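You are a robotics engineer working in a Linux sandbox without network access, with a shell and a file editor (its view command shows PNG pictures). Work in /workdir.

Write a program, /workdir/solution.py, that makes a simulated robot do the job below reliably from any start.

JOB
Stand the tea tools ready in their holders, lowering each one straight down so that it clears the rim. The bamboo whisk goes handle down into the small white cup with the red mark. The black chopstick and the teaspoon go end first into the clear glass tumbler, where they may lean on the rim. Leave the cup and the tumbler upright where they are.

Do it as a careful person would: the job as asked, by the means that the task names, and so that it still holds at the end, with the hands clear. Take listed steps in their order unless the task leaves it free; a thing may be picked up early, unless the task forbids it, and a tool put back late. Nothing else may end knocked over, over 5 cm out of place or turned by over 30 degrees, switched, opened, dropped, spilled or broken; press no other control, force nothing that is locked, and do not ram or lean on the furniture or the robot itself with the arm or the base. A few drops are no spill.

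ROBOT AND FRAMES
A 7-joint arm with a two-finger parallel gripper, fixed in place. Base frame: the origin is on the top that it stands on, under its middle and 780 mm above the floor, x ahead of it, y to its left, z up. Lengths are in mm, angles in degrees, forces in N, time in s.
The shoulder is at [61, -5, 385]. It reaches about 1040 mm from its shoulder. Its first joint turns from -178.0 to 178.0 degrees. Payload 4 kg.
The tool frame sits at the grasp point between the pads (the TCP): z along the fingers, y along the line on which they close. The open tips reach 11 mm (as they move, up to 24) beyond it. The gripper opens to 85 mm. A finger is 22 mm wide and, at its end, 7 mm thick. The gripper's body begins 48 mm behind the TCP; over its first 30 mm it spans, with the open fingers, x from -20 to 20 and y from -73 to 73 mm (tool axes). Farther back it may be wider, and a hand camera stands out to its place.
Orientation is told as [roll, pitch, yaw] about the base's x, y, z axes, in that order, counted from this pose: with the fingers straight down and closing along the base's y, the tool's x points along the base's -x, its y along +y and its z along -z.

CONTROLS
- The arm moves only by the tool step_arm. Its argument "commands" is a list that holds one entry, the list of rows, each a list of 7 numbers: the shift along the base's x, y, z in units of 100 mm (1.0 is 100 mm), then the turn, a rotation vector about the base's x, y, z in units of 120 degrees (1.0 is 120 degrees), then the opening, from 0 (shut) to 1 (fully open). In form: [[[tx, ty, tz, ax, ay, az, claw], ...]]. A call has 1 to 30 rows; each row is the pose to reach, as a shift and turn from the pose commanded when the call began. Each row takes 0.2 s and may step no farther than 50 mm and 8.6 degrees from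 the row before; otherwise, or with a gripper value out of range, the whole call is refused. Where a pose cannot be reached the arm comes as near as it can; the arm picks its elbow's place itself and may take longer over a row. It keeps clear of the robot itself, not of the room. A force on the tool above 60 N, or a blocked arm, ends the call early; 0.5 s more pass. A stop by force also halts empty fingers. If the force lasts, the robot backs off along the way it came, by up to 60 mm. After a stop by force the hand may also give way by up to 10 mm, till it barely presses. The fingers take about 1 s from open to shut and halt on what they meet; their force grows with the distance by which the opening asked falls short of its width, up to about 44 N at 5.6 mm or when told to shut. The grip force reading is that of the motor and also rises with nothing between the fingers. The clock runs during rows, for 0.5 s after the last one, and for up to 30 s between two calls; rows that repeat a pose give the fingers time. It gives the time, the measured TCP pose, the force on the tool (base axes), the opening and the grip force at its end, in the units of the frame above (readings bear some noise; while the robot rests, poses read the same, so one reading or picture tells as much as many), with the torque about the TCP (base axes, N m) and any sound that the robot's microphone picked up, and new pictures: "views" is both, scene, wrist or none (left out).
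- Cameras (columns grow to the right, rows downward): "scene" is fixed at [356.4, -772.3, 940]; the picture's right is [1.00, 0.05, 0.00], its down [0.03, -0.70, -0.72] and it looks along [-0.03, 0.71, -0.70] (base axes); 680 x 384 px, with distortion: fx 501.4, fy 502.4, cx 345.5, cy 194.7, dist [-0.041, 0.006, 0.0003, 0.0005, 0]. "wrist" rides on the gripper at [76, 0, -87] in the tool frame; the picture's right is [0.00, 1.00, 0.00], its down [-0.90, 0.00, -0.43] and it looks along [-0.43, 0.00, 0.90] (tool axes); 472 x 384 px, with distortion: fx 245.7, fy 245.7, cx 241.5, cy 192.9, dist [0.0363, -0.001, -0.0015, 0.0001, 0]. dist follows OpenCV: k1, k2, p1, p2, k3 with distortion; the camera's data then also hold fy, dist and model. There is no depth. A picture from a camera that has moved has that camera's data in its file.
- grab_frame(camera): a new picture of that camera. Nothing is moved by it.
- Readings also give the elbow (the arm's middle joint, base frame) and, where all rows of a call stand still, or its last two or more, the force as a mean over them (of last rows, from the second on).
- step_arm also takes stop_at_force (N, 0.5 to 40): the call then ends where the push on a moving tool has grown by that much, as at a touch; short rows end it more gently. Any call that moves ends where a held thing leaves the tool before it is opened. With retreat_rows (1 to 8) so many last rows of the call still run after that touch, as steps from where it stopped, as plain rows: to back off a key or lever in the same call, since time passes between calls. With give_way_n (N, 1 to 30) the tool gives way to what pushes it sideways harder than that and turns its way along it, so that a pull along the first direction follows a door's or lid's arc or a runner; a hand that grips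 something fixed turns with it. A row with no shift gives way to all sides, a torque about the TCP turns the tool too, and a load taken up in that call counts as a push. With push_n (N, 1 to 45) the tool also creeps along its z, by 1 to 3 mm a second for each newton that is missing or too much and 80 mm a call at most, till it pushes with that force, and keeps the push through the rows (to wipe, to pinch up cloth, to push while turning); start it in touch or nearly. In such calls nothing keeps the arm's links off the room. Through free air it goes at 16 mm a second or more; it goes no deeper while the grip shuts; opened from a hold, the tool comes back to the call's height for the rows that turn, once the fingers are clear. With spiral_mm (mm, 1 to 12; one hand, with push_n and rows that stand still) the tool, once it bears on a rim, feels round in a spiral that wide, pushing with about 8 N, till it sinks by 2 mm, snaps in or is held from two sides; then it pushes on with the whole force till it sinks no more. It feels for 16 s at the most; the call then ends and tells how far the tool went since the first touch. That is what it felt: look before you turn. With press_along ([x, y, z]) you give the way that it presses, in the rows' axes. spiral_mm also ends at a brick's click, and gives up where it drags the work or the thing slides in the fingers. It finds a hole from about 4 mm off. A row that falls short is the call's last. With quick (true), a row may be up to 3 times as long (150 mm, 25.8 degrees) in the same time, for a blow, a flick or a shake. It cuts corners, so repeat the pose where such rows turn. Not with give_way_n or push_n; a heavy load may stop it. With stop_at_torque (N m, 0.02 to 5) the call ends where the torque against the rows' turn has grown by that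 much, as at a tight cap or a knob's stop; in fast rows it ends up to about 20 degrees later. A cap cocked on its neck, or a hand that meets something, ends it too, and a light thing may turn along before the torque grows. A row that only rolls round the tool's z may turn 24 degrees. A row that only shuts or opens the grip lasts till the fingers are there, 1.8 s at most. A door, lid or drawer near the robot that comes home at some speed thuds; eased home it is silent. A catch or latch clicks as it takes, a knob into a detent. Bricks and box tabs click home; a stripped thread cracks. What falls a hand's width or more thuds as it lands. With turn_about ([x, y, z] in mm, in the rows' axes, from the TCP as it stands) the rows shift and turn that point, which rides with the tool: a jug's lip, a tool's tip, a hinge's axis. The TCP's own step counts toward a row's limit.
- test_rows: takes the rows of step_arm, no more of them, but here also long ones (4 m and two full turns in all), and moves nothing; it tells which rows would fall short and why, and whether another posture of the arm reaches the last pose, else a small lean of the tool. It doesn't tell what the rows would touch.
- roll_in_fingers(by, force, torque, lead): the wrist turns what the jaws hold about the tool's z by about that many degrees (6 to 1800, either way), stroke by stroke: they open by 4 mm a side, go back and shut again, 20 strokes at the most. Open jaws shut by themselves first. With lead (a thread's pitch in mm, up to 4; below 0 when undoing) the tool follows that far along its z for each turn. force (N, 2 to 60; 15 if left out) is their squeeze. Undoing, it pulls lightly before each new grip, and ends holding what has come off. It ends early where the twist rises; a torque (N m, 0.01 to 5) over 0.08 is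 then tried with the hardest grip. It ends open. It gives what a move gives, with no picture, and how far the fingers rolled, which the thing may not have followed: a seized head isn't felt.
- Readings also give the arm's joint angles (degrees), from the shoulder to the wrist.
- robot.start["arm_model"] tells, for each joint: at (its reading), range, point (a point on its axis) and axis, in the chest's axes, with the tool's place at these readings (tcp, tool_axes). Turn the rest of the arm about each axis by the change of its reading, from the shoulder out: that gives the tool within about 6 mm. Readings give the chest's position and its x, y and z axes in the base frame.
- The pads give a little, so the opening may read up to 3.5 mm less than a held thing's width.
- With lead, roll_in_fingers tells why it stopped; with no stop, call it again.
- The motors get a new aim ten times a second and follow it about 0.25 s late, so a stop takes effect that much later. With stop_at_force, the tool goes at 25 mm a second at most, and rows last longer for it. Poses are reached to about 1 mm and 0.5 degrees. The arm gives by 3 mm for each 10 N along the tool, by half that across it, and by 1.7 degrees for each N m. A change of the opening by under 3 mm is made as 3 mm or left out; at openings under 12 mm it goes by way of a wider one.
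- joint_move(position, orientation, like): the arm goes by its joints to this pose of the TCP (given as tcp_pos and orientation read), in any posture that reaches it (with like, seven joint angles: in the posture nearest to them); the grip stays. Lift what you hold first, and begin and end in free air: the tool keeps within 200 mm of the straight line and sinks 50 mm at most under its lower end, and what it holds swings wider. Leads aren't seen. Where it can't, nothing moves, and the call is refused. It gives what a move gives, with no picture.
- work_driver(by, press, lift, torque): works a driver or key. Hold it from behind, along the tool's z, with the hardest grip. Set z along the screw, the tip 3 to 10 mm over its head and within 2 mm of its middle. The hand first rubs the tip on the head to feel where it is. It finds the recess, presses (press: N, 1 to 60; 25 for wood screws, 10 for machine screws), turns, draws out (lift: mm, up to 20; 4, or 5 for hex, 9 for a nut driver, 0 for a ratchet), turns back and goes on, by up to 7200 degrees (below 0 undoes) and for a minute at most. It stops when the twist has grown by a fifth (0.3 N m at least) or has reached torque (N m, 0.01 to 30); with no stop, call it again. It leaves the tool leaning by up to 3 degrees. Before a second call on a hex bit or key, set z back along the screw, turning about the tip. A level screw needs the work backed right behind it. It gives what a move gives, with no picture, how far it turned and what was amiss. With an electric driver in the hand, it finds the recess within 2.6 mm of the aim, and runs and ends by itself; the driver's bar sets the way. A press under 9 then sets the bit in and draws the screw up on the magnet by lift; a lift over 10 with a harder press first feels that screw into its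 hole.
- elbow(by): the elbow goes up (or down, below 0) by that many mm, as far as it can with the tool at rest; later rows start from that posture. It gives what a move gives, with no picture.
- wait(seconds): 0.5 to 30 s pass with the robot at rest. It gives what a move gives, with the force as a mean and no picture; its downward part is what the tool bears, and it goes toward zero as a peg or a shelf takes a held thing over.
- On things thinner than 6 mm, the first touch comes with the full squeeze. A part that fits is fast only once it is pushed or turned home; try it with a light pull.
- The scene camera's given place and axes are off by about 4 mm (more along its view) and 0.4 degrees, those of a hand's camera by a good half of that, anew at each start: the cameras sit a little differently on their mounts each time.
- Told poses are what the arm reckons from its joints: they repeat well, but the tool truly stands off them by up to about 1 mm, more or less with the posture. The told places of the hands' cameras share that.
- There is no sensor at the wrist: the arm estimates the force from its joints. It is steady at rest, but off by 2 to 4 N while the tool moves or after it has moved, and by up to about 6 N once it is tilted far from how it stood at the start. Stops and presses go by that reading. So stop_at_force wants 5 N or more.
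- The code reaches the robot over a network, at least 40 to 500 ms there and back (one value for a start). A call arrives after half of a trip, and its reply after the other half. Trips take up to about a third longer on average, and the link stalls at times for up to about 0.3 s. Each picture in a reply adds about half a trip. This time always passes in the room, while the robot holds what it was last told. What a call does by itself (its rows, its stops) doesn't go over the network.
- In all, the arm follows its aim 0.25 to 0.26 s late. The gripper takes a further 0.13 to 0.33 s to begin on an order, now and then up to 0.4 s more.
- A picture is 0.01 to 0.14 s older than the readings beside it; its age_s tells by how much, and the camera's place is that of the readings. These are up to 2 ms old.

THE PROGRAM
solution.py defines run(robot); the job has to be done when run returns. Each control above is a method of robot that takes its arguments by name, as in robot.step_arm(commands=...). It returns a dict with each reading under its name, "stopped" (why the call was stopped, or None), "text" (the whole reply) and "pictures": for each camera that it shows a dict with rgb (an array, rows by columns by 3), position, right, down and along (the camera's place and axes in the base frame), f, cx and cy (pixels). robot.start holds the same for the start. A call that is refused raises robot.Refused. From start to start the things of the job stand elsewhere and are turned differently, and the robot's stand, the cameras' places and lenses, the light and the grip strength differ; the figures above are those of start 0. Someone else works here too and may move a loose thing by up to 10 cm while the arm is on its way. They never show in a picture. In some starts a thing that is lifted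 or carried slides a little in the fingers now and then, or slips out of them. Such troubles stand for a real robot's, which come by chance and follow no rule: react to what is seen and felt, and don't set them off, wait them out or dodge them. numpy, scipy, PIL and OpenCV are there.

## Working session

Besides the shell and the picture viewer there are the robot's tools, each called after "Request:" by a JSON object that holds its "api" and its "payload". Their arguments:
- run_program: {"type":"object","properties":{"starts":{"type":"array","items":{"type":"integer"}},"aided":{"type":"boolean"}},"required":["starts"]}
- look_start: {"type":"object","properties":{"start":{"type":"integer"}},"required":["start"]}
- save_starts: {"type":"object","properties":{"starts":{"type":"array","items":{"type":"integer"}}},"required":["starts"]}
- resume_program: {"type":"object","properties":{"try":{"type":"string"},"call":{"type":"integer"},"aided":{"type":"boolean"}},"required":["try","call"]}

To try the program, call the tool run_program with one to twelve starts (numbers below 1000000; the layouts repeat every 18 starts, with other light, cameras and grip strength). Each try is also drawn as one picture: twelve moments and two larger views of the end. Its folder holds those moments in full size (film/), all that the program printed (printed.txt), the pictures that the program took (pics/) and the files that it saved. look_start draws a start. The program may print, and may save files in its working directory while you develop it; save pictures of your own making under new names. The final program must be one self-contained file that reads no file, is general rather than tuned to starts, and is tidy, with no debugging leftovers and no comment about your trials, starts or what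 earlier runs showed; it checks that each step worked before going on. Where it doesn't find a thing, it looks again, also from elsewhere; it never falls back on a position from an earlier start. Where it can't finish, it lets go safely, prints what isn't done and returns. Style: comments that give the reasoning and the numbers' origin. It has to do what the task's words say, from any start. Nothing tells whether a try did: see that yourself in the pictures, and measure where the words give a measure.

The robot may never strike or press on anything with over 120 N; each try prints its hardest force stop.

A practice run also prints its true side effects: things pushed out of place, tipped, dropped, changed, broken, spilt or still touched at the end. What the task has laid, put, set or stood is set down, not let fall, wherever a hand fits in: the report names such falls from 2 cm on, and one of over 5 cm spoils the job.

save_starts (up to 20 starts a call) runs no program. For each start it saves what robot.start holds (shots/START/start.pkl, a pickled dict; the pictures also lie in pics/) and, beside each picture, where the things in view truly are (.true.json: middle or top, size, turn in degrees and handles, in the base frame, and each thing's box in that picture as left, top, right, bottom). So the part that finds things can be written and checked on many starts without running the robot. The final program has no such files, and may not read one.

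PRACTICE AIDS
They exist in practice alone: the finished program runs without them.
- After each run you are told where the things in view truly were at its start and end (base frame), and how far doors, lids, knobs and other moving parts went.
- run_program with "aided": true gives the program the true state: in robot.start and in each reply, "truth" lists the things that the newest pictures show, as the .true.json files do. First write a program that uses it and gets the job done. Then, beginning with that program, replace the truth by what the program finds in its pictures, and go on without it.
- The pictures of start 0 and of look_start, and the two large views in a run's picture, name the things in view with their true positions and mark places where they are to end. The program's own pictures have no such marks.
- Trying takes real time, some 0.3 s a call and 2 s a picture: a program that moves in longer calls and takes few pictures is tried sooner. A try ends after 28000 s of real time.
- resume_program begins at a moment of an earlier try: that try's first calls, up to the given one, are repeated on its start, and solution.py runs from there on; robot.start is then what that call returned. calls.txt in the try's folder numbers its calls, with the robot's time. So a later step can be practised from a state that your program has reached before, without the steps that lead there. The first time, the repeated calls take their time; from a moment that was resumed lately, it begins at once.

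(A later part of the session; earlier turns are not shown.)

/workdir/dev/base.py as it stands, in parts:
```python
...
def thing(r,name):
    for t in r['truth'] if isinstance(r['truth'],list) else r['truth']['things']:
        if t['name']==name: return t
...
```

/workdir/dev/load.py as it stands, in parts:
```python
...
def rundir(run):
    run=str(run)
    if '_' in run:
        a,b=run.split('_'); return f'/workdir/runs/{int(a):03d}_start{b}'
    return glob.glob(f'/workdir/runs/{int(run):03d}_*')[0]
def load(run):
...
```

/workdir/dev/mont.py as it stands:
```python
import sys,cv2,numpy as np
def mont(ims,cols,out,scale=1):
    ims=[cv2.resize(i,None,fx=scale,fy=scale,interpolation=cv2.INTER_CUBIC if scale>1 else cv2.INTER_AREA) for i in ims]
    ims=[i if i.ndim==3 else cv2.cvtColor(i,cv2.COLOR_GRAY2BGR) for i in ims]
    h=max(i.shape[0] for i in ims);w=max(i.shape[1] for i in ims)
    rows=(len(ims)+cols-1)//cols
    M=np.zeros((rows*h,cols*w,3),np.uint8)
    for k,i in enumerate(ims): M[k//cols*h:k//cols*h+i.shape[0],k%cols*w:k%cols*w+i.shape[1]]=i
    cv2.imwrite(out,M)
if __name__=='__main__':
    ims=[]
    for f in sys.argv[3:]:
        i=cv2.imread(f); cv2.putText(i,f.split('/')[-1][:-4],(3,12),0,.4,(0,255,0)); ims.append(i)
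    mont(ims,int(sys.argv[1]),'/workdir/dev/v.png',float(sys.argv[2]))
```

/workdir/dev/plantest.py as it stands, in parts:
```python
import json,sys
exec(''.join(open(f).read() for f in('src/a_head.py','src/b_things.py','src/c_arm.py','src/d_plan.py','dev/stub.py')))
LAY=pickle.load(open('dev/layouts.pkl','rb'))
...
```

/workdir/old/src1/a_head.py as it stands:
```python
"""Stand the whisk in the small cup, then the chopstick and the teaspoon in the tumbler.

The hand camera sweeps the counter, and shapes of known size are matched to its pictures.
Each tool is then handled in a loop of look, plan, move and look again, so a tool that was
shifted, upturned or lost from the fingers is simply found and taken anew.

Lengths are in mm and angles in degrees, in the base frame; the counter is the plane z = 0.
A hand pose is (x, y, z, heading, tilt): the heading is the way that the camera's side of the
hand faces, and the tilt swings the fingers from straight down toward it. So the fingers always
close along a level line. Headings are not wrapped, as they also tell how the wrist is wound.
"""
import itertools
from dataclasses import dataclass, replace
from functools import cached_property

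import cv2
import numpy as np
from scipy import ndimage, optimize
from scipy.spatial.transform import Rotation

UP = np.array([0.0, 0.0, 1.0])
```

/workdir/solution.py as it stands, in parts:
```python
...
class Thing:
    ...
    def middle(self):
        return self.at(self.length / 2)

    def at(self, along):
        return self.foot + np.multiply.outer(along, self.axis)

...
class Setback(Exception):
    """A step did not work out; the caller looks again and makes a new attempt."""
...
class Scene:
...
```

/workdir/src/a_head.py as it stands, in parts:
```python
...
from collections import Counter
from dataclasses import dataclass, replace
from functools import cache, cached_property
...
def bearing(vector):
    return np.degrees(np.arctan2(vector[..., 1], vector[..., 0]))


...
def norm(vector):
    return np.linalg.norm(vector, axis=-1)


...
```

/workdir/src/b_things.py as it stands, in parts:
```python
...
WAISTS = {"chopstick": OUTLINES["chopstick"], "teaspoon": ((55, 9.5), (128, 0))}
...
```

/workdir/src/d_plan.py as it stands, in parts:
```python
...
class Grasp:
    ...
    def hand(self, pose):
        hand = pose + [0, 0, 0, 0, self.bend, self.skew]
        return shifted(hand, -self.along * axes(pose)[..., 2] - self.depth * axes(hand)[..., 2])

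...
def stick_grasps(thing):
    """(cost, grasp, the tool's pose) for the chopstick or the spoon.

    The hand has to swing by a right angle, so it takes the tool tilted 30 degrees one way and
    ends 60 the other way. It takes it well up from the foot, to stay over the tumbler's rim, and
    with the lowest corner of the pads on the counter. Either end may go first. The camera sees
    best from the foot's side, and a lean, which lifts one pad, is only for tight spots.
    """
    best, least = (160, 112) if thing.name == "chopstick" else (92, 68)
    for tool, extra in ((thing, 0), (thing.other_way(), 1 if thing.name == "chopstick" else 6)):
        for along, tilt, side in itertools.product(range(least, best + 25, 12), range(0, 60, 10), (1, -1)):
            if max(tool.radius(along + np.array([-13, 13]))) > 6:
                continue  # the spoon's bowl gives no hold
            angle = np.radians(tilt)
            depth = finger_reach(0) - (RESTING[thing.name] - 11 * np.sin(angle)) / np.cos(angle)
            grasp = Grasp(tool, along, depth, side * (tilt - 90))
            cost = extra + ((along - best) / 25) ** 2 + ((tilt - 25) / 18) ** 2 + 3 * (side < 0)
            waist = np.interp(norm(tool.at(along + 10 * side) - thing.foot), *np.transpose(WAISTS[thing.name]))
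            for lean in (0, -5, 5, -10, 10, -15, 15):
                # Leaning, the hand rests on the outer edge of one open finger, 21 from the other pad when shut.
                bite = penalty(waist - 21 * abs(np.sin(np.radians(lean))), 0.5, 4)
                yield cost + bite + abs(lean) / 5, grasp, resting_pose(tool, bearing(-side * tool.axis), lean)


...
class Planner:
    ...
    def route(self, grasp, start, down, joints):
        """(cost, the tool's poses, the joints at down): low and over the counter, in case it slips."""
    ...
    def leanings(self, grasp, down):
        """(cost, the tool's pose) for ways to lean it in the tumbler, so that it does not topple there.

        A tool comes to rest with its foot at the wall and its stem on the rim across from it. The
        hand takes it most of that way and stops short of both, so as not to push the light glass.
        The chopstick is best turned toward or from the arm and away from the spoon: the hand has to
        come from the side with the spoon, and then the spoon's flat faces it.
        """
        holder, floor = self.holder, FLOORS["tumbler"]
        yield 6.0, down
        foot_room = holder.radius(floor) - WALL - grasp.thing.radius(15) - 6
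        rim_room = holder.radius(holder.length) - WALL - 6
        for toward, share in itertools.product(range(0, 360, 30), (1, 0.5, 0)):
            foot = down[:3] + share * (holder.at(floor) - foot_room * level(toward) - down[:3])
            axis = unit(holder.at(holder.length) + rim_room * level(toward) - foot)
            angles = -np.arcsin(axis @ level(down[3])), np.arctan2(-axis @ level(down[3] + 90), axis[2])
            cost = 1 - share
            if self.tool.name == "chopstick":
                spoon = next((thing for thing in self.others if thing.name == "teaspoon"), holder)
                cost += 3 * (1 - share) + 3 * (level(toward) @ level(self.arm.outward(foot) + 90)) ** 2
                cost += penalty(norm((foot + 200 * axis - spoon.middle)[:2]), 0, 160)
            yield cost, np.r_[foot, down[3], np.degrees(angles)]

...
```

```bash
cd /workdir && export OMP_NUM_THREADS=1 OPENBLAS_NUM_THREADS=1 && cat > dev/sub.py <<'E'
def sub(f,a,b):
    f='/workdir/src/'+f if '/' not in f else f
    s=open(f).read(); assert s.count(a)>=1,(f,a); open(f,'w').write(s.replace(a,b))
E
python3 - <<'E'
import sys; sys.path.insert(0,'dev'); from sub import sub
sub('d_plan.py',"tool.at(along + 10 * side)","tool.at(along + 10)")
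sub('d_plan.py',"yield 6.0, down",'yield (6.0 if self.tool.name == "chopstick" else 2.0), down  # the spoon\'s middle would sink by just 10')
sub('a_head.py',"from dataclasses","from contextlib import suppress\nfrom dataclasses")
E
cat > dev/logtail.py <<'E'


import pickle, time
class Logger:
    def __init__(s,robot): s.robot=robot; s.start=robot.start; s.Refused=robot.Refused; s.log=[dict(robot.start,call='start',tag='start')]; s.tag='survey'; s.state=robot.start; s.events=[]
    def __getattr__(s,name):
        def f(**kw):
            r=getattr(s.robot,name)(**kw)
            if not isinstance(r,dict): return r
            if 'tcp_pos' in r: s.state=r
            if name=='test_rows': return r
            e={k:v for k,v in s.state.items() if k not in('pictures','truth')}; e.update(r); e.update(call=name,tag=s.tag,kw=kw)
            e['pictures']={c:{k:v for k,v in p.items() if k!='rgb'} for c,p in r.get('pictures',{}).items()}
            s.log.append(e)
            return r
        return f
    def save(s):
        s.log[0]['pictures']={c:{k:v for k,v in p.items() if k!='rgb'} for c,p in s.start['pictures'].items()}
        s.log[0]['events']=s.events
        pickle.dump(s.log,open('log.pkl','wb'))
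def _fmt(a):
    if isinstance(a,Thing): return f"<{a.name[:5]} {a.middle[0]:.0f},{a.middle[1]:.0f},{a.middle[2]:.0f} t{np.degrees(np.arccos(np.clip(a.axis[2],-1,1))):.0f} h{bearing(-a.axis):.0f}>"
    if isinstance(a,Plan): g=a.grasp; return f"cost {a.cost:.1f} flip {int(g.thing.flipped)} along {g.along} hand {np.round(g.hand(a.route[0])[3:])} to {np.round(g.hand(a.down))} final {np.round(a.final[4:])}"
    if isinstance(a,np.ndarray): return str(a.round(1))
    if isinstance(a,(float,np.floating)): return f"{a:.2f}"
    return str(a)
def _plain(t): return (t.name,t.foot,t.axis)
def LOG(*a):
    r=_robot.state
    print(len(_robot.log)-1,f"t{r['time']:.0f}",*map(_fmt,a),*([f"| w {r['opening']} F {r['contact_force'][2]}"] if a[0] in('touch','grip','above','placed','open') else []),file=_notes,flush=True)
    if _scene: _robot.events.append(dict(i=len(_robot.log)-1,args=[_plain(x) if isinstance(x,Thing) else _fmt(x) if isinstance(x,Plan) else x for x in a],mount=_scene[0].mount.copy(),known={k:_plain(t) for k,t in _scene[0].known.items()},obstacles=[_plain(t) for t in _scene[0].obstacles]))
_scene=[]; _survey=Scene.survey; _sb=Setback.__init__
def survey(self):
    _scene[:]=[self]; _robot.tag='survey'; _survey(self); _robot.tag=''
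    LOG('survey',len(self.sweep),self.mount,*self.known.values(),[t.name[:3] for t in self.obstacles])
Scene.survey=survey
def sb(self,why): _sb(self,why); LOG('SETBACK',why[:60])
Setback.__init__=sb
_run=run
def run(robot):
    global _robot,_notes
    _robot=Logger(robot); _notes=open('notes.txt','w')
    try: _run(_robot)
    finally: _robot.save()
E
cat > dev/build.sh <<'E'
cd /workdir
if [ "$1" = final ]; then cat src/[a-z]_*.py | grep -v '^ *LOG(' > solution.py; else cat src/[a-z]_*.py dev/logtail.py > solution.py; fi
python3 -m py_compile solution.py && wc -l solution.py
E
sh dev/build.sh; python3 - <<'E'
import sys; sys.path.insert(0,'dev')
from load import *
L=load('9_37'); r=[x for x in L if x['call']=='test_rows']; print(r[0].keys()); print(r[0]['text'][:300]); print([ (x['text'][:300],[k for k in x if 'fall' in k]) for n in('9_37','9_39','9_41','9_43','9_46','9_49') for x in load(n) if x['call']=='test_rows' and 'fall short' in x['text']][:1])
E
python3 dev/plantest.py 1 3 5 6 10 13 16 | cut -c1-150 | grep teasp
```

```text
1288 solution.py
dict_keys(['stopped', 'text', 'time', 'tcp_pos', 'orientation', 'contact_force', 'torque', 'opening', 'gripper_force', 'joint angles', 'elbow', 'chest position', 'chest axes', 'arm_model', 'every row is in reach', 'truth', 'pictures', 'call', 'tag', 'kw', 'i'])
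every row is in reach
[('would fall short: row 6, 7, 8, 9, 10, 11, 12, 13, 14, 15, 16, 17, 18 (row 6: joint 4 at its end (1 is at the shoulder); short by 8.0 mm and 3.0 degrees; another posture of the arm reaches the last pose)', ['would fall short'])]
 1 teaspoon  flip 0 along 104 pick [-37  10   0] gap 25 room 15 | cost 12.9 h -120 off 17 toolgap 10 lean 0>-0 top 124 gap 25,15,15 room 15 t 2.0
 3 teaspoon  flip 1 along  80 pick [-58  40   0] gap 25 room 14 | cost 15.1 h -135 off 17 toolgap 10 lean 0>-0 top 104 gap 25,12,12 room 14 t 1.3
5 teaspoon there is no clear way to take it to its place 24 0.9233348369598389
 6 teaspoon  flip 0 along 104 pick [-42  10   0] gap 19 room 8 | cost 18.1 h -120 off 17 toolgap 10 lean 0>-0 top 104 gap 25,15,15 room 8 t 1.7
10 teaspoon  flip 0 along 104 pick [44 10  0] gap 21 room 31 | cost 13.7 h -135 off 17 toolgap 7 lean 0>-0 top 104 gap 25,15,15 room 24 t 1.5
13 teaspoon  flip 1 along  80 pick [-25  50  -5] gap 19 room 33 | cost 17.3 h -75 off 17 toolgap 9 lean 0>-0 top 104 gap 25,14,14 room 34 t 2.0
16 teaspoon  flip 0 along 104 pick [-24  10   0] gap 25 room 12 | cost 13.6 h -120 off 17 toolgap 10 lean 0>-0 top 104 gap 25,15,15 room 12 t 1.9
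```

```bash
cd /workdir && export OMP_NUM_THREADS=1 OPENBLAS_NUM_THREADS=1 && python3 - <<'E'
import sys; sys.path.insert(0,'dev'); from sub import sub
sub('d_plan.py',"""            waist = np.interp(norm(tool.at(along + 10) - thing.foot), *np.transpose(WAISTS[thing.name]))
""","""            corner = tool.at(along + (10 * side if tilt else 10))
            waist = np.interp(norm(corner - thing.foot), *np.transpose(WAISTS[thing.name]))
""")
E
sh dev/build.sh; python3 dev/plantest.py 1 3 5 6 10 13 16 | cut -c1-150 | grep teasp
```

```text
1289 solution.py
 1 teaspoon  flip 0 along 104 pick [-37  10   0] gap 25 room 15 | cost 12.9 h -120 off 17 toolgap 10 lean 0>-0 top 124 gap 25,15,15 room 15 t 2.3
 3 teaspoon  flip 1 along  80 pick [-58  40   0] gap 25 room 14 | cost 15.1 h -135 off 17 toolgap 10 lean 0>-0 top 104 gap 25,12,12 room 14 t 1.3
 5 teaspoon  flip 0 along  92 pick [135 -30  10] gap 8 room 6 | cost 29.8 h 60 off 17 toolgap 10 lean 0>0 top 124 gap 25,16,16 room 6 t 1.5
 6 teaspoon  flip 0 along 104 pick [-42  10   0] gap 19 room 8 | cost 18.1 h -120 off 17 toolgap 10 lean 0>-0 top 104 gap 25,15,15 room 8 t 2.0
10 teaspoon  flip 0 along 104 pick [44 10  0] gap 21 room 31 | cost 13.7 h -135 off 17 toolgap 7 lean 0>-0 top 104 gap 25,15,15 room 24 t 1.5
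13 teaspoon  flip 1 along  80 pick [-25  50  -5] gap 19 room 33 | cost 17.3 h -75 off 17 toolgap 9 lean 0>-0 top 104 gap 25,14,14 room 34 t 2.1
16 teaspoon  flip 0 along 104 pick [-24  10   0] gap 25 room 12 | cost 13.6 h -120 off 17 toolgap 10 lean 0>-0 top 104 gap 25,15,15 room 12 t 2.0
```

Request:
{"api": "run_program", "payload": {"starts": [54,56,59], "aided": true}}

```text
start 54: the program crashed; ended at 793 s after 634 calls; force stops 0; side effects: none; picture: runs/010_start54/film.png
truly, at the start (base frame, mm): bamboo whisk middle [510.0, 42.0, 54.0], turned 111.0 degrees; sake cup top [485.0, 163.0, 5.0], turned 129.0 degrees; teaspoon middle [544.0, -21.0, 7.0], turned -135.0 degrees; tumbler top [370.0, -93.0, 12.0], turned -149.0 degrees; chopstick middle [375.0, 7.0, 4.0], turned -135.0 degrees; plastic glove middle [419.0, -437.0, 0.0], its own corners [[324.0, -304.0, 0.0], [258.0, -449.0, 1.0], [456.0, -580.0, 0.0], [583.0, -407.0, 0.0]], 100% lying open; plastic glove middle [425.0, -438.0, 1.0], its own corners [[390.0, -299.0, 0.0], [272.0, -413.0, 1.0], [446.0, -579.0, 6.0], [580.0, -427.0, 6.0]], 100% lying open; steel mixing bowl middle [613.0, -231.0, 49.0], turned -135.0 degrees; plastic glove middle [230.0, -217.0, 0.0], its own corners [[176.0, -90.0, 0.0], [84.0, -204.0, 0.0], [162.0, -331.0, 1.0], [365.0, -288.0, 0.0]], 100% lying open; plastic glove middle [231.0, -205.0, 2.0], its own corners [[198.0, -88.0, 0.0], [88.0, -180.0, 0.0], [157.0, -305.0, 16.0], [351.0, -233.0, 10.0]], 100% lying open; tumbler middle [370.0, -93.0, 46.0], turned -149.0 degrees; kettle middle [189.0, -660.0, 114.0], turned -135.0 degrees; kettle base middle [211.0, -638.0, 12.0], turned -135.0 degrees
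truly, at the end (base frame, mm): bamboo whisk middle [487.0, 164.0, 59.0], turned 82.0 degrees; sake cup top [485.0, 163.0, 5.0], turned 129.0 degrees; teaspoon middle [377.0, -76.0, 70.0], turned -118.0 degrees; tumbler top [370.0, -93.0, 12.0], turned -150.0 degrees; chopstick middle [332.0, -75.0, 104.0], turned -32.0 degrees; steel mixing bowl middle [613.0, -231.0, 49.0], turned -135.0 degrees; tumbler middle [370.0, -93.0, 46.0], turned -150.0 degrees; small dish middle [669.0, 3.0, 12.0], turned -65.0 degrees; plastic cup middle [609.0, 210.0, 146.0], turned -135.0 degrees; small dish middle [734.0, -61.0, 12.0], turned -135.0 degrees; plastic cup middle [609.0, 210.0, 141.0], turned -135.0 degrees; plastic cup middle [609.0, 210.0, 136.0], turned -135.0 degrees
truly, parts that move: kettle switch turns from 0 (shut) to 14 (open) degrees: 0 at the start, 0 to 0 on the way, 0 at the end; kettle lid turns from 0 (shut) to 82 (open) degrees: -0 at the start, -0 to -0 on the way, -0 at the end; kitchen scale tare button slides from 0 (shut) to 2 (open) mm: -0 at the start, -0 to -0 on the way, -0 at the end; kitchen timer dial turns from 0 (shut) to 355 (open) degrees: 0 at the start, 0 to 0 on the way, 0 at the end
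whisk: something is in the way down
chopstick: it is no longer where it was
teaspoon: the teaspoon is nowhere to be seen
teaspoon: the teaspoon is nowhere to be seen
Traceback (most recent call last):
  File "solution.py", line 1288, in run
    try: _run(_robot)
         ~~~~^^^^^^^^
  File "solution.py", line 1241, in run
    moves = {name: stand(arm, scene, name) for name in HOLDERS}
                   ~~~~~^^^^^^^^^^^^^^^^^^
  File "solution.py", line 1227, in stand
    tool = scene.locate(name)
  File "solution.py", line 1105, in locate
    score, guess = self.fits(self.look_at(target), name, counter_grid(target, 200, 2))[0]
                   ~~~~~~~~~^^^^^^^^^^^^^^^^^^^^^^^^^^^^^^^^^^^^^^^^^^^^^^^^^^^^^^^^^^
  File "solution.py", line 1088, in fits
    fits = list(best_fits(views, name, *places_in_holder(name, self.known[HOLDERS[name]]), free=True))
  File "solution.py", line 962, in best_fits
    keep = np.argsort(-np.concatenate([signs(views, name, batch).mean(1) for batch in batches]))[:1000]
                                       ^^^^^^^^^^^^^^^^^^^^^^^^^^^^^^
AttributeError: 'float' object has no attribute 'mean'

start 56: the program crashed; ended at 995 s after 790 calls; force stops 0; side effects: tumbler was pushed out of place; picture: runs/010_start56/film.png
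truly, at the start (base frame, mm): bamboo whisk middle [512.0, 68.0, 54.0], turned 44.0 degrees; sake cup top [833.0, 115.0, 5.0], turned -12.0 degrees; teaspoon middle [458.0, -29.0, 7.0], turned 170.0 degrees; chopstick middle [339.0, -28.0, 4.0], turned -135.0 degrees; plastic cup middle [574.0, 175.0, 146.0], turned -135.0 degrees; plastic cup middle [574.0, 175.0, 141.0], turned -135.0 degrees; plastic cup middle [574.0, 175.0, 136.0], turned -135.0 degrees; plastic cup middle [574.0, 175.0, 131.0], turned -135.0 degrees; plastic cup middle [574.0, 175.0, 126.0], turned -135.0 degrees; plastic cup middle [574.0, 175.0, 121.0], turned -135.0 degrees; plastic cup middle [574.0, 175.0, 116.0], turned -135.0 degrees; plastic cup middle [574.0, 175.0, 111.0], turned -135.0 degrees; plastic cup middle [574.0, 175.0, 106.0], turned -135.0 degrees; plastic cup middle [574.0, 175.0, 101.0], turned -135.0 degrees; plastic cup middle [574.0, 175.0, 96.0], turned -135.0 degrees; plastic cup middle [574.0, 175.0, 92.0], turned -135.0 degrees
truly, at the end (base frame, mm): bamboo whisk middle [835.0, 117.0, 59.0], turned 44.0 degrees; sake cup top [833.0, 115.0, 5.0], turned -12.0 degrees; teaspoon middle [380.0, -156.0, 79.0], turned 49.0 degrees; chopstick middle [350.0, -126.0, 103.0], turned -1.0 degrees; plastic cup middle [574.0, 175.0, 146.0], turned -135.0 degrees; plastic cup middle [574.0, 175.0, 141.0], turned -135.0 degrees; plastic cup middle [574.0, 175.0, 136.0], turned -135.0 degrees; plastic cup middle [574.0, 175.0, 131.0], turned -135.0 degrees; plastic cup middle [574.0, 175.0, 126.0], turned -135.0 degrees; plastic cup middle [574.0, 175.0, 121.0], turned -135.0 degrees; plastic cup middle [574.0, 175.0, 116.0], turned -135.0 degrees; plastic cup middle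 [574.0, 175.0, 111.0], turned -135.0 degrees; plastic cup middle [574.0, 175.0, 106.0], turned -135.0 degrees; plastic cup middle [574.0, 175.0, 101.0], turned -135.0 degrees; plastic cup middle [574.0, 175.0, 96.0], turned -135.0 degrees; plastic cup middle [574.0, 175.0, 92.0], turned -135.0 degrees
truly, parts that move: kettle switch turns from 0 (shut) to 14 (open) degrees: 0 at the start, 0 to 0 on the way, 0 at the end; kettle lid turns from 0 (shut) to 82 (open) degrees: -0 at the start, -0 to -0 on the way, -0 at the end; kitchen scale tare button slides from 0 (shut) to 2 (open) mm: -0 at the start, -0 to -0 on the way, -0 at the end; kitchen timer dial turns from 0 (shut) to 355 (open) degrees: 0 at the start, 0 to 0 on the way, 0 at the end
chopstick: the tumbler's floor is not there
teaspoon: the teaspoon is nowhere to be seen
teaspoon: the teaspoon is nowhere to be seen
teaspoon: the teaspoon is nowhere to be seen
teaspoon: the teaspoon is nowhere to be seen
Traceback (most recent call last):
  File "solution.py", line 1288, in run
    try: _run(_robot)
         ~~~~^^^^^^^^
  File "solution.py", line 1241, in run
    moves = {name: stand(arm, scene, name) for name in HOLDERS}
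                   ~~~~~^^^^^^^^^^^^^^^^^^
  File "solution.py", line 1227, in stand
    tool = scene.locate(name)
  File "solution.py", line 1105, in locate
    score, guess = self.fits(self.look_at(target), name, counter_grid(target, 200, 2))[0]
                   ~~~~~~~~~^^^^^^^^^^^^^^^^^^^^^^^^^^^^^^^^^^^^^^^^^^^^^^^^^^^^^^^^^^
  File "solution.py", line 1088, in fits
    fits = list(best_fits(views, name, *places_in_holder(name, self.known[HOLDERS[name]]), free=True))
  File "solution.py", line 962, in best_fits
    keep = np.argsort(-np.concatenate([signs(views, name, batch).mean(1) for batch in batches]))[:1000]
                                       ^^^^^^^^^^^^^^^^^^^^^^^^^^^^^^
AttributeError: 'float' object has no attribute 'mean'

start 59: the program crashed; ended at 408 s after 316 calls; force stops 0; side effects: none; picture: runs/010_start59/film.png
truly, at the start (base frame, mm): bamboo whisk middle [477.0, 96.0, 54.0], turned -159.0 degrees; sake cup top [721.0, 217.0, 5.0], turned -90.0 degrees; teaspoon middle [426.0, -112.0, 7.0], turned -45.0 degrees; chopstick middle [342.0, -58.0, 4.0], turned -135.0 degrees; plastic cup middle [574.0, 175.0, 146.0], turned -135.0 degrees; plastic cup middle [574.0, 175.0, 141.0], turned -135.0 degrees; plastic cup middle [574.0, 175.0, 136.0], turned -135.0 degrees; plastic cup middle [574.0, 175.0, 131.0], turned -135.0 degrees; plastic cup middle [574.0, 175.0, 126.0], turned -135.0 degrees; plastic cup middle [574.0, 175.0, 121.0], turned -135.0 degrees; plastic cup middle [574.0, 175.0, 116.0], turned -135.0 degrees; plastic cup middle [574.0, 175.0, 111.0], turned -135.0 degrees; plastic cup middle [574.0, 175.0, 106.0], turned -135.0 degrees; plastic cup middle [574.0, 175.0, 101.0], turned -135.0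 degrees; plastic cup middle [574.0, 175.0, 96.0], turned -135.0 degrees; plastic cup middle [574.0, 175.0, 92.0], turned -135.0 degrees
truly, at the end (base frame, mm): bamboo whisk middle [721.0, 218.0, 59.0], turned -134.0 degrees; sake cup top [721.0, 217.0, 5.0], turned -90.0 degrees; teaspoon middle [367.0, -147.0, 68.0], turned -119.0 degrees; chopstick middle [388.0, -182.0, 104.0], turned 154.0 degrees
truly, parts that move: kettle lid turns from 0 (shut) to 82 (open) degrees: -0 at the start, -0 to -0 on the way, -0 at the end; kettle switch turns from 0 (shut) to 14 (open) degrees: 0 at the start, 0 to 0 on the way, 0 at the end
Traceback (most recent call last):
  File "solution.py", line 1288, in run
    try: _run(_robot)
         ~~~~^^^^^^^^
  File "solution.py", line 1241, in run
    moves = {name: stand(arm, scene, name) for name in HOLDERS}
                   ~~~~~^^^^^^^^^^^^^^^^^^
  File "solution.py", line 1227, in stand
    tool = scene.locate(name)
  File "solution.py", line 1105, in locate
    score, guess = self.fits(self.look_at(target), name, counter_grid(target, 200, 2))[0]
                   ~~~~~~~~~^^^^^^^^^^^^^^^^^^^^^^^^^^^^^^^^^^^^^^^^^^^^^^^^^^^^^^^^^^
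  File "solution.py", line 1088, in fits
    fits = list(best_fits(views, name, *places_in_holder(name, self.known[HOLDERS[name]]), free=True))
  File "solution.py", line 962, in best_fits
    keep = np.argsort(-np.concatenate([signs(views, name, batch).mean(1) for batch in batches]))[:1000]
                                       ^^^^^^^^^^^^^^^^^^^^^^^^^^^^^^
AttributeError: 'float' object has no attribute 'mean'
```

```bash
cd /workdir; for s in 54 56 59; do echo == $s; cut -c1-190 runs/010_start$s/notes.txt | head -52; done
```

```text
== 54
32 t44 survey 13 [ 2.5  2.4 -2.3 -0.1  0.   0.1] <tumbl 370,-94,46 t0 h-180> <cup 484,164,22 t0 h-180> <whisk 510,41,54 t0 h-180> <chops 375,6,3 t90 h-135> <teasp 544,-22,6 t90 h-135> ['mix'
39 t74 look whisk 0.39 <whisk 510,40,54 t0 h-180>
45 t84 look cup 0.94 <cup 486,162,22 t0 h-180>
45 t84 plan cost 1.0 flip 0 along 95 hand [0. 0. 0.] to [486. 162. 105. -30.   0.   0.] final [0. 0.]
49 t90 close 100 0.45 [-0.2 -0.7  0. ] 1.00
51 t92 close 45 0.49 [ 0.3 -0.6  0. ] 1.00
53 t97 grip 58.00 | w 57.6 F 0.1
55 t103 above | w 57.6 F -0.9
57 t109 touch -0.10 | w 57.6 F 1.0
58 t110 placed | w 57.6 F 0.1
59 t112 open | w 74.4 F 0.3
71 t127 look whisk 0.26 <whisk 482,148,17 t20 h-104>
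78 t136 look cup 0.66 <cup 484,162,22 t0 h-180>
78 t136 plan cost 6.8 flip 0 along 95 hand [-104.   10.    0.] to [484. 161. 106. -90. -10.   0.] final [0. 0.]
82 t143 close 100 0.26 [-1.4  1.7  0. ] 1.00
84 t145 close 45 0.31 [-0.5  3.   0. ] 1.00
85 t148 SETBACK something is in the way down
85 t148 open | w 74.4 F 2.1
95 t162 look whisk 0.18 <whisk 487,162,61 t0 h144>
126 t209 survey 13 [ 3.1  2.8 -2.3 -0.  -0.   0.1] <tumbl 370,-94,46 t0 h-180> <cup 484,164,22 t0 h-180> <whisk 492,156,47 t9 h-22> <chops 376,7,3 t90 h-135> <teasp 544,-22,6 t90 h-135> ['mi
134 t244 look whisk 0.26 <whisk 487,156,57 t8 h-99>
142 t256 look chopstick 0.54 <chops 376,7,3 t90 h-135>
148 t266 look tumbler 0.97 <tumbl 370,-94,46 t0 h-180>
149 t267 plan cost 2.6 flip 0 along 160 hand [-135.   20.    0.] to [ 370. -126.  180.  -90.  -70.    0.] final [17. 32.]
154 t281 close 100 0.47 [-0.4  0.4 -0. ] 1.00
156 t283 close 45 0.02 [ 6.2 -6.6  0. ] 1.00
156 t283 SETBACK it is no longer where it was
156 t283 open | w 21.6 F 1.3
166 t300 look chopstick 0.59 <chops 421,24,3 t90 h-136>
172 t309 look tumbler 0.95 <tumbl 368,-94,46 t0 h-180>
172 t309 plan cost 3.3 flip 0 along 160 hand [-136.   10.    0.] to [ 368. -126.  176.  -90.  -80.    0.] final [17. 32.]
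176 t320 close 100 0.50 [ 0. -0.  0.] 1.00
178 t322 close 45 0.48 [ 0.1 -0.1 -0. ] 1.00
180 t328 touch 0.25 | w 22.0 F 1.2
182 t331 grip 6.15 | w 6.0 F 1.6
185 t341 above | w 6.0 F 0.6
188 t351 touch -4.68 | w 6.0 F 1.9
190 t356 placed | w 6.0 F 0.6
191 t358 open | w 22.0 F 0.2
203 t381 look chopstick 0.54 <chops 331,-73,107 t38 h-31>
211 t392 look teaspoon 0.35 <teasp 544,-22,6 t90 h-135>
220 t403 look tumbler 0.85 <tumbl 370,-94,46 t0 h-180>
220 t403 plan cost 13.1 flip 0 along 116 hand [ 45. -10.   0.] to [ 365. -103.  131.   60.   80.    0.] final [-23.   0.]
224 t414 close 100 0.33 [ 0.3 -0.3  0. ] 1.00
226 t416 close 45 0.24 [ 0.7 -0.7  0. ] 1.00
228 t422 touch -0.55 | w 24.4 F 1.8
230 t425 grip 8.52 | w 9.2 F 1.7
233 t434 above | w 8.8 F -0.6
235 t442 touch -2.35 | w 8.8 F 1.1
237 t446 placed | w 8.8 F -1.3
238 t447 open | w 23.6 F -1.0
248 t464 look teaspoon 0.11 <teasp 342,-83,86 t135 h151>
== 56
33 t43 survey 13 [-0.7 -0.2  2.5 -0.   0.1 -0. ] <tumbl 374,-126,46 t0 h-180> <cup 834,116,22 t0 h-180> <whisk 513,68,54 t0 h-180> <chops 342,-27,3 t90 h-135> <teasp 373,5,6 t90 h-137> ['mix
40 t71 look whisk 0.38 <whisk 513,67,54 t0 h-180>
48 t82 look cup 1.04 <cup 836,116,22 t0 h-180>
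48 t82 plan cost 3.2 flip 0 along 95 hand [ 0. 20.  0.] to [834. 116. 105.   0.  20.   0.] final [0. 0.]
52 t89 close 100 0.52 [0.2 0.2 0. ] 1.00
54 t90 close 45 0.44 [-0.6 -0.6  0. ] 1.00
56 t95 grip 58.00 | w 56.8 F 1.5
59 t103 above | w 56.8 F 0.1
61 t111 touch 0.70 | w 56.8 F 0.7
62 t112 placed | w 56.8 F 0.9
63 t114 open | w 74.8 F 0.2
73 t127 look whisk 0.22 <whisk 828,113,30 t12 h128>
79 t137 look chopstick 0.46 <chops 343,-27,3 t90 h-135>
87 t147 look tumbler 0.88 <tumbl 372,-126,46 t0 h-180>
87 t147 plan cost 8.7 flip 0 along 172 hand [-135.   20.    0.] to [ 364. -157.  192. -105.  -70.    0.] final [-9. 34.]
92 t160 close 100 0.47 [-0.3  0.3 -0. ] 1.00
94 t161 close 45 0.54 [-0.  0. -0.] 1.00
96 t167 touch -0.01 | w 21.6 F 0.7
98 t170 grip 6.29 | w 6.0 F 0.2
100 t176 above | w 6.4 F 0.8
103 t186 SETBACK the tumbler's floor is not there
110 t211 touch -0.20 | w 6.0 F 0.1
112 t214 open | w 22.0 F -0.6
122 t229 look chopstick 0.54 <chops 344,-27,3 t90 h-135>
129 t241 look tumbler 0.91 <tumbl 392,-126,46 t0 h-180>
130 t242 plan cost 9.4 flip 0 along 172 hand [-135.   30.    0.] to [ 376. -154.  197. -120.  -60.    0.] final [-17.  32.]
136 t258 close 100 0.39 [ 0. -0. -0.] 1.00
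138 t259 close 45 0.50 [ 0.2 -0.2 -0. ] 1.00
140 t265 touch 0.02 | w 21.6 F 0.3
142 t268 grip 6.29 | w 6.0 F 0.2
144 t274 above | w 6.0 F 0.3
146 t282 touch 0.96 | w 6.0 F 1.6
148 t286 placed | w 6.0 F 0.8
149 t288 open | w 22.0 F 1.0
160 t306 look chopstick 0.60 <chops 350,-126,105 t39 h-0>
168 t316 look teaspoon 0.30 <teasp 459,-29,6 t90 h170>
174 t324 look teaspoon 0.27 <teasp 458,-29,6 t90 h170>
183 t335 look tumbler 0.76 <tumbl 392,-126,46 t0 h-180>
184 t336 plan cost 11.3 flip 0 along 104 hand [-10. -20.   0.] to [ 393. -123.  123. -105.   70.    0.] final [0. 0.]
188 t344 close 100 0.26 [-0.1 -0.7  0. ] 1.00
190 t346 close 45 0.21 [-0.3 -2.9 -0. ] 1.00
192 t352 touch -0.01 | w 24.0 F 0.1
194 t355 grip 7.86 | w 8.8 F -0.3
197 t365 above | w 8.8 F -0.6
199 t372 touch 1.71 | w 8.8 F 0.3
201 t374 placed | w 8.8 F -0.9
202 t376 open | w 24.4 F -0.6
212 t391 look teaspoon 0.11 <teasp 351,-127,104 t37 h-5>
245 t436 survey 13 [-0.7  0.1  2.4  0.   0.1 -0. ] <tumbl 394,-126,46 t0 h-180> <cup 836,116,22 t0 h-180> <whisk 721,27,54 t0 h-180> <chops 350,-126,105 t38 h-0> <teasp 363,-127,90 t36 h-4> 
253 t467 look teaspoon 0.07 <teasp 368,-130,76 t23 h-26>
260 t478 look teaspoon 0.07 <teasp 69,-532,6 t90 h-134>
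266 t489 look teaspoon 0.08 <teasp 371,-127,77 t148 h-180>
== 59
32 t45 survey 13 [ 0.5  2.6 -1.  -0.1  0.2 -0.3] <tumbl 356,-158,46 t0 h-180> <cup 724,216,22 t0 h-180> <whisk 477,95,54 t0 h-180> <chops 345,-58,3 t90 h-135> <teasp 375,-27,6 t90 h-137> ['m
40 t73 look whisk 0.37 <whisk 477,95,54 t0 h-180>
46 t84 look cup 0.94 <cup 724,216,22 t0 h-180>
47 t86 plan cost 3.6 flip 0 along 95 hand [20. 20.  0.] to [723. 215. 105.  45.  20.   0.] final [0. 0.]
51 t92 close 100 0.43 [ 1.  -0.2  0. ] 1.00
53 t94 close 45 0.51 [0.2 0.  0. ] 1.00
55 t98 grip 58.00 | w 57.6 F 0.6
58 t106 above | w 57.6 F -1.4
60 t113 touch -0.50 | w 57.6 F -1.0
61 t114 placed | w 57.6 F -1.6
62 t115 open | w 74.4 F -1.8
73 t130 look whisk 0.27 <whisk 716,213,20 t5 h-156>
81 t144 look chopstick 0.48 <chops 345,-58,3 t90 h-135>
87 t152 look tumbler 0.85 <tumbl 356,-158,46 t0 h-180>
88 t153 plan cost 7.9 flip 0 along 160 hand [-135.   20.    0.] to [ 340. -186.  180. -120.  -70.    0.] final [ -0. -35.]
93 t166 close 100 0.45 [-0.1  0.1 -0. ] 1.00
95 t168 close 45 0.48 [ 0.2 -0.2 -0. ] 1.00
97 t174 touch -0.31 | w 22.0 F -0.1
99 t177 grip 6.15 | w 6.0 F -0.4
101 t183 above | w 6.0 F -2.6
103 t191 touch 1.01 | w 6.0 F -0.9
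105 t194 placed | w 6.0 F -0.6
106 t196 open | w 22.0 F -1.5
116 t212 look chopstick 0.53 <chops 393,-181,106 t39 h151>
122 t221 look teaspoon 0.34 <teasp 426,-113,6 t90 h-44>
128 t229 look teaspoon 0.27 <teasp 426,-113,6 t90 h-45>
135 t238 look tumbler 0.69 <tumbl 356,-156,46 t0 h-180>
136 t239 plan cost 29.4 flip 0 along 92 hand [135. -30.  10.] to [ 350. -166.  116.   60.   60.    0.] final [0. 0.]
142 t255 close 100 0.30 [ 0.1  0.1 -0. ] 1.00
144 t257 close 45 0.24 [ 1.  1. -0.] 1.00
146 t262 touch 2.62 | w 24.0 F 0.9
148 t265 grip 7.21 | w 7.6 F 0.1
151 t275 above | w 7.6 F -1.3
153 t283 touch -2.31 | w 7.6 F 0.4
155 t285 placed | w 7.6 F -2.3
156 t287 open | w 23.6 F -2.3
166 t302 look teaspoon 0.12 <teasp 374,-178,75 t27 h161>
200 t351 survey 13 [ 0.7  2.9 -1.8 -0.1  0.1 -0.3] <tumbl 356,-158,46 t0 h-180> <cup 726,216,22 t0 h-180> <whisk 726,95,54 t180 h-180> <chops 393,-184,109 t38 h154> <teasp 378,-181,86 t34 h1
207 t391 look teaspoon 0.10 <teasp 372,-172,79 t142 h-23>
211 t401 SETBACK the way is out of reach
216 t408 look teaspoon 0.04 <teasp 184,81,6 t90 h134>
```

```bash
cd /workdir/dev; python3 - <<'E'
from common import *
L=load('10_56')
for r in L[86:124]:
    if r['i']<97 and r['i']>87 : continue
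    t=[(x['name'][:5],x.get('centre'),x.get('tilt')) for x in r.get('truth',[]) if x['name'] in('tumbler','chopstick') and 'centre' in x]
    print(r['i'],r['call'][:4],r['time'],r['tcp_pos'],r['contact_force'],r['opening'],r['stopped'],r.get('sound',''),t if r['pictures'] else '')
    if r['i']>112 and r['pictures']: break
print([k for k in L[100]])
E
ls ../runs/010_start56/film | head -20
```

```text
86 step 147.3 [366.9, -75.4, 272.5] [0.2, 0.8, -0.5] 85.2 None  
87 grab 147.3 [366.9, -75.4, 272.5] [0.2, 0.8, -0.5] 85.2 None  [('chops', [339.0, -28.0, 4.0], 0), ('tumbl', [371.0, -125.0, 46.0], 0)]
97 step 168.1 [388.6, 18.7, 26.3] [-0.7, 1.5, 0.4] 21.6 None  
98 step 169.9 [388.7, 18.7, 26.4] [-0.4, 1.4, 0.2] 6.0 None  
99 step 171.2 [388.8, 18.5, 56.8] [-0.2, 0.7, -0.6] 6.0 None  
100 step 176.1 [363.2, -156.8, 284.7] [3.9, -1.6, 0.8] 6.4 None  
101 step 180.1 [363.2, -156.9, 202.3] [3.8, -1.4, 0.9] 6.4 None  
102 step 184.6 [363.6, -156.7, 186.7] [4.0, -1.0, 0.3] 6.4 None  
103 step 186.0 [363.1, -157.3, 183.3] [4.1, -1.0, 0.5] 6.0 None  
104 step 190.7 [363.6, -157.4, 198.6] [4.7, -2.4, -0.5] 6.0 None  
105 step 195.3 [363.1, -157.3, 275.2] [4.8, -3.4, 0.3] 6.0 None  
106 step 200.0 [373.0, -19.7, 242.0] [1.6, -0.5, 1.0] 6.0 None  
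107 step 204.6 [388.6, 18.9, 68.7] [-0.3, 0.5, 0.5] 6.0 None  
108 step 205.8 [388.3, 18.7, 51.7] [-0.4, 0.4, 0.6] 6.0 None  
109 step 207.0 [388.2, 18.5, 36.8] [-0.5, 1.0, 0.5] 6.0 None  
110 step 211.0 [388.1, 18.5, 26.6] [-1.0, 1.9, 0.1] 6.0 stopped in row 17: the force on the tool changed by as much as was asked; the commanded pose now lies on the row's line, as far along as the tool got  
111 step 211.8 [388.8, 18.2, 26.6] [-1.3, 1.7, -0.1] 6.0 None  
112 step 213.6 [388.9, 18.7, 26.6] [-1.0, 1.4, -0.6] 22.0 None  
113 step 217.2 [398.4, 28.6, 266.1] [-2.0, -0.3, -0.1] 22.0 None  
114 step 218.1 [398.2, 28.5, 265.8] [-1.9, -0.3, -0.2] 22.0 None  
115 step 220.2 [398.3, 28.5, 266.5] [-2.3, -0.1, 0.1] 85.2 None  
116 elbo 221.2 [398.3, 28.5, 266.5] [-2.4, 0.0, 0.0] 85.2 None  
117 step 224.1 [340.1, -0.4, 272.7] [0.3, 0.8, 0.5] 85.2 None  
118 grab 224.1 [340.1, -0.4, 272.7] [0.3, 0.8, 0.5] 85.2 None  [('chops', [342.0, -28.0, 4.0], 0), ('tumbl', [391.0, -125.0, 46.0], 0)]
['stopped', 'text', 'time', 'tcp_pos', 'orientation', 'contact_force', 'torque', 'opening', 'gripper_force', 'joint angles', 'elbow', "joints allow a turn about the tool's z of", 'chest position', 'chest axes', 'truth', 'pictures', 'call', 'tag', 'kw', 'i']
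00_0s.png
01_37s.png
02_76s.png
03_117s.png
04_167s.png
05_237s.png
06_299s.png
07_415s.png
08_607s.png
09_790s.png
10_881s.png
11_995s.png
```

```bash
cd /workdir/dev; cat > replay.py <<'E'
import sys; from load import *
run,a,b=sys.argv[1],int(sys.argv[2]),int(sys.argv[3]); names=sys.argv[4].split(',')
L=load(run)
calls=[(r['i'],r['call'],r['kw']) for r in L[a+1:b+1] if r['call']!='grab_frame']
open('/workdir/solution.py','w').write(f'''CALLS={calls!r}
def run(robot):
    for i,c,kw in CALLS:
        if c=='step_arm': kw=dict(kw,views='both')
        r=getattr(robot,c)(**kw)
        print(i,r['tcp_pos'],r['opening'],(r['stopped'] or '')[:30],[(x['name'][:5],x.get('centre'),x.get('yaw'),x.get('tilt')) for x in r.get('truth',[]) if any(n in x['name'] for n in {names!r}) and 'centre' in x])
''')
t=L[a]['time']
for l in open(rundir(run)+'/calls.txt'):
    if f'{t:.1f}' in l or f' {t:.0f} s' in l: print(l.strip()[:100])
E
python3 replay.py 10_56 87 108 tumbler,chop; head -3 ../runs/010_start56/calls.txt | cut -c1-200; grep -n "14[5-9]" ../runs/010_start56/calls.txt | head -12 | cut -c1-100
```

```text
124 147.3 s step_arm
125 147.3 s grab_frame
1 0.1 s test_rows
2 2.1 s step_arm
3 2.1 s grab_frame
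124:124 147.3 s step_arm
125:125 147.3 s grab_frame
126:126 148.9 s test_rows
145:145 176.1 s step_arm
146:146 180.1 s step_arm
147:147 184.6 s step_arm
148:148 186.0 s step_arm
149:149 186.1 s test_rows
```

Request:
{"api": "resume_program", "payload": {"try": "010_start56", "call": 125, "aided": true}}

```text
start 56: the program ran to its end; ended at 204 s after 19 calls; force stops 0; side effects: tumbler was pushed out of place; chopstick is still touched; picture: runs/011_start56/film.png
truly, at the start (base frame, mm): bamboo whisk middle [512.0, 68.0, 54.0], turned 44.0 degrees; sake cup top [833.0, 115.0, 5.0], turned -12.0 degrees; teaspoon middle [458.0, -29.0, 7.0], turned 170.0 degrees; chopstick middle [339.0, -28.0, 4.0], turned -135.0 degrees; plastic cup middle [574.0, 175.0, 146.0], turned -135.0 degrees; plastic cup middle [574.0, 175.0, 141.0], turned -135.0 degrees; plastic cup middle [574.0, 175.0, 136.0], turned -135.0 degrees; plastic cup middle [574.0, 175.0, 131.0], turned -135.0 degrees; plastic cup middle [574.0, 175.0, 126.0], turned -135.0 degrees; plastic cup middle [574.0, 175.0, 121.0], turned -135.0 degrees; plastic cup middle [574.0, 175.0, 116.0], turned -135.0 degrees; plastic cup middle [574.0, 175.0, 111.0], turned -135.0 degrees; plastic cup middle [574.0, 175.0, 106.0], turned -135.0 degrees; plastic cup middle [574.0, 175.0, 101.0], turned -135.0 degrees; plastic cup middle [574.0, 175.0, 96.0], turned -135.0 degrees; plastic cup middle [574.0, 175.0, 92.0], turned -135.0 degrees
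truly, at the end (base frame, mm): bamboo whisk middle [835.0, 117.0, 59.0], turned 44.0 degrees; sake cup top [833.0, 115.0, 5.0], turned -12.0 degrees; teaspoon middle [458.0, -29.0, 7.0], turned 170.0 degrees; tumbler top [390.0, -122.0, 12.0], turned 121.0 degrees; chopstick middle [342.0, -28.0, 19.0], turned -135.0 degrees; tumbler middle [390.0, -122.0, 46.0], turned 121.0 degrees; plastic cup middle [574.0, 175.0, 72.0], turned -135.0 degrees; plastic cup middle [574.0, 175.0, 77.0], turned -135.0 degrees; plastic cup middle [574.0, 175.0, 67.0], turned -135.0 degrees; plastic cup middle [574.0, 175.0, 82.0], turned -135.0 degrees; plastic cup middle [574.0, 175.0, 62.0], turned -135.0 degrees; plastic cup middle [574.0, 175.0, 87.0], turned -135.0 degrees; plastic cup middle [574.0, 175.0, 57.0], turned -135.0 degrees; plastic cup middle [574.0, 175.0, 92.0], turned -135.0 degrees; plastic cup middle [574.0, 175.0, 52.0], turned -135.0 degrees; plastic cup middle [574.0, 175.0, 96.0], turned -135.0 degrees
truly, parts that move: kettle switch turns from 0 (shut) to 14 (open) degrees: 0 at the start, 0 to 0 on the way, 0 at the end
88 [383.2, -4.8, 267.8] 85.2  [('chops', [339.0, -28.0, 4.0], -135.0, 0), ('tumbl', [371.0, -125.0, 46.0], 153.0, 0)]
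89 [388.8, 19.1, 266.3] 85.2  [('chops', [339.0, -28.0, 4.0], -135.0, 0), ('tumbl', [371.0, -125.0, 46.0], 153.0, 0)]
90 [388.6, 18.9, 266.2] 21.6  [('chops', [339.0, -28.0, 4.0], -135.0, 0), ('tumbl', [371.0, -125.0, 46.0], 153.0, 0)]
91 [388.2, 18.3, 125.4] 21.6  [('chops', [339.0, -28.0, 4.0], -135.0, 0), ('tumbl', [371.0, -125.0, 46.0], 153.0, 0)]
93 [388.1, 19.1, 70.5] 21.6  [('chops', [339.0, -28.0, 4.0], -135.0, 0), ('tumbl', [371.0, -125.0, 46.0], 153.0, 0)]
95 [388.5, 19.1, 36.0] 21.6  [('chops', [339.0, -28.0, 4.0], -135.0, 0), ('tumbl', [371.0, -125.0, 46.0], 153.0, 0)]
96 [388.6, 19.1, 26.3] 21.6 stopped in row 16: the force o [('chops', [339.0, -28.0, 4.0], -135.0, 0), ('tumbl', [371.0, -125.0, 46.0], 153.0, 0)]
97 [388.6, 19.1, 26.3] 21.6  [('chops', [339.0, -28.0, 4.0], -135.0, 0), ('tumbl', [371.0, -125.0, 46.0], 153.0, 0)]
98 [388.6, 19.1, 26.4] 6.0  [('chops', [340.0, -29.0, 4.0], -135.0, 0), ('tumbl', [371.0, -125.0, 46.0], 153.0, 0)]
99 [388.6, 18.6, 56.7] 6.0  [('chops', [341.0, -29.0, 24.0], -135.0, 8), ('tumbl', [371.0, -125.0, 46.0], 153.0, 0)]
100 [364.1, -157.2, 284.6] 6.4  [('chops', [371.0, -125.0, 217.0], 84.0, 98), ('tumbl', [388.0, -130.0, 54.0], 150.0, 19)]
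101 [363.5, -156.9, 202.6] 6.4  [('chops', [376.0, -105.0, 142.0], 77.0, 116), ('tumbl', [390.0, -122.0, 46.0], 121.0, 0)]
102 [363.3, -156.8, 187.0] 6.4  [('chops', [377.0, -102.0, 128.0], 76.0, 119), ('tumbl', [390.0, -122.0, 46.0], 121.0, 0)]
103 [363.1, -156.5, 184.0] 6.4  [('chops', [377.0, -101.0, 126.0], 76.0, 120), ('tumbl', [390.0, -122.0, 46.0], 121.0, 0)]
104 [363.7, -157.1, 198.4] 6.0  [('chops', [378.0, -101.0, 140.0], 76.0, 120), ('tumbl', [390.0, -122.0, 46.0], 121.0, 0)]
105 [363.6, -157.4, 275.8] 6.0  [('chops', [378.0, -102.0, 217.0], 75.0, 120), ('tumbl', [390.0, -122.0, 46.0], 121.0, 0)]
106 [372.6, -19.8, 242.0] 6.0  [('chops', [370.0, -24.0, 160.0], -122.0, 72), ('tumbl', [390.0, -122.0, 46.0], 121.0, 0)]
107 [389.0, 18.9, 68.5] 6.0  [('chops', [343.0, -27.0, 30.0], -135.0, 13), ('tumbl', [390.0, -122.0, 46.0], 121.0, 0)]
108 [388.3, 18.9, 51.7] 6.0  [('chops', [342.0, -28.0, 19.0], -135.0, 8), ('tumbl', [390.0, -122.0, 46.0], 121.0, 0)]
```

```bash
cd /workdir; for s in 37 39 41 43 46 49; do grep -E "plan|lifted|above|setback" runs/009_start$s/notes.txt | sed -E 's/^[0-9]+ //; s/Fz [-0-9.]+ //; s/ [0-9]+\.[0-9] \[[-0-9, ]+\]//' | cut -c1-95 | grep -v "setback moved\|^setback w" | sed "s/^/$s /"; done | grep -v "plan" | awk '!/teaspoon w 0/' | head -70
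```

```text
37 lifted whisk w 22.8 14.4  [[526.0, 64.0, 84.0], 175.0, 180] [-1.  0.  0.]
37 above whisk w 22.8 14.6  [[526.0, 45.0, 73.0], -26.0, 79] [-1.  1.  0.]
37 lifted chopstick w 5.5 22.5  [[339.0, -27.0, 32.0], -135.0, 1] [ 0.  1. -1.]
37 above chopstick w 5.5 23.0  [[364.0, -195.0, 219.0], 159.0, 90] [0. 1. 0.]
37 setback the move ended early w 0.0 19.5 stopped in row 3: the held thing left the too [[463.0, 
37 setback the move ended early w 0.0 18.3 stopped in row 3: the held thing left the too [[463.0, 
37 setback the move ended early w 0.0 20.4 stopped in row 3: the held thing left the too [[463.0, 
37 setback the move ended early w 0.0 20.4 stopped in row 3: the held thing left the too [[461.0, 
39 lifted chopstick w 5.7 18.5  [[367.0, 21.0, 33.0], -130.0, 0] [-1.  0. -0.]
39 above chopstick w 5.7 18.0  [[398.0, -143.0, 218.0], 127.0, 90] [-1. -0. -1.]
39 lifted teaspoon w 7.5 20.2  [[474.0, -53.0, 35.0], 120.0, 4] [ 0.  0. -1.]
39 above teaspoon w 7.5 20.6  [[392.0, -148.0, 174.0], 159.0, 90] [-0.  1.  0.]
41 lifted whisk w 57.7 17.1  [[477.0, 96.0, 83.0], -159.0, 0] [ 0.  0. -1.]
41 above whisk w 57.7 17.0  [[721.0, 217.0, 111.0], -134.0, 0] [0. 0. 0.]
41 lifted chopstick w 6.0 30.3  [[342.0, -57.0, 33.0], -135.0, 0] [ 0.  1. -0.]
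41 above chopstick w 6.0 30.1  [[349.0, -162.0, 221.0], 30.0, 90] [ 0. -1.  2.]
43 lifted whisk w 56.8 8.1  [[525.0, 109.0, 84.0], -101.0, 0] [-1.  0.  0.]
43 above whisk w 56.8 8.2  [[648.0, 310.0, 110.0], -141.0, 0] [-1.  0. -1.]
43 lifted chopstick w 6.0 29.9  [[374.0, 8.0, 34.0], -136.0, 0] [-1.  1.  1.]
43 above chopstick w 6.0 29.9  [[386.0, -133.0, 219.0], 160.0, 90] [-2.  1.  0.]
43 setback the move ended early w 0.0 24.2 stopped in row 3: the held thing left the too [[546.0, 
46 lifted chopstick w 6.1 25.6  [[340.0, -9.0, 34.0], -131.0, 0] [0. 0. 1.]
46 above chopstick w 6.1 25.6  [[393.0, -104.0, 218.0], 124.0, 90] [ 0. -1. -1.]
46 lifted teaspoon w 8.3 26.8  [[529.0, -11.0, 38.0], 43.0, 1] [0. 0. 2.]
46 above teaspoon w 8.3 26.6  [[388.0, -121.0, 174.0], -137.0, 89] [-1. -2.  0.]
49 lifted whisk w 55.9 12.3  [[673.0, 214.0, 84.0], 53.0, 1] [0. 0. 0.]
49 above whisk w 55.1 10.3  [[742.0, 417.0, 118.0], -17.0, 5] [-4. -2.  7.]
49 lifted chopstick w 3.9 33.7  [[423.0, 33.0, 35.0], -45.0, 0] [-1.  0.  2.]
49 setback the move ended early w 0.0 30.5 stopped in row 7: the held thing left the too [[448.0, 
49 lifted chopstick w 3.9 34.4  [[448.0, 21.0, 33.0], -45.0, 0] [ 0.  0. -0.]
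49 above chopstick w 3.9 34.6  [[465.0, 117.0, 218.0], 101.0, 91] [-0.  0. -1.]
```

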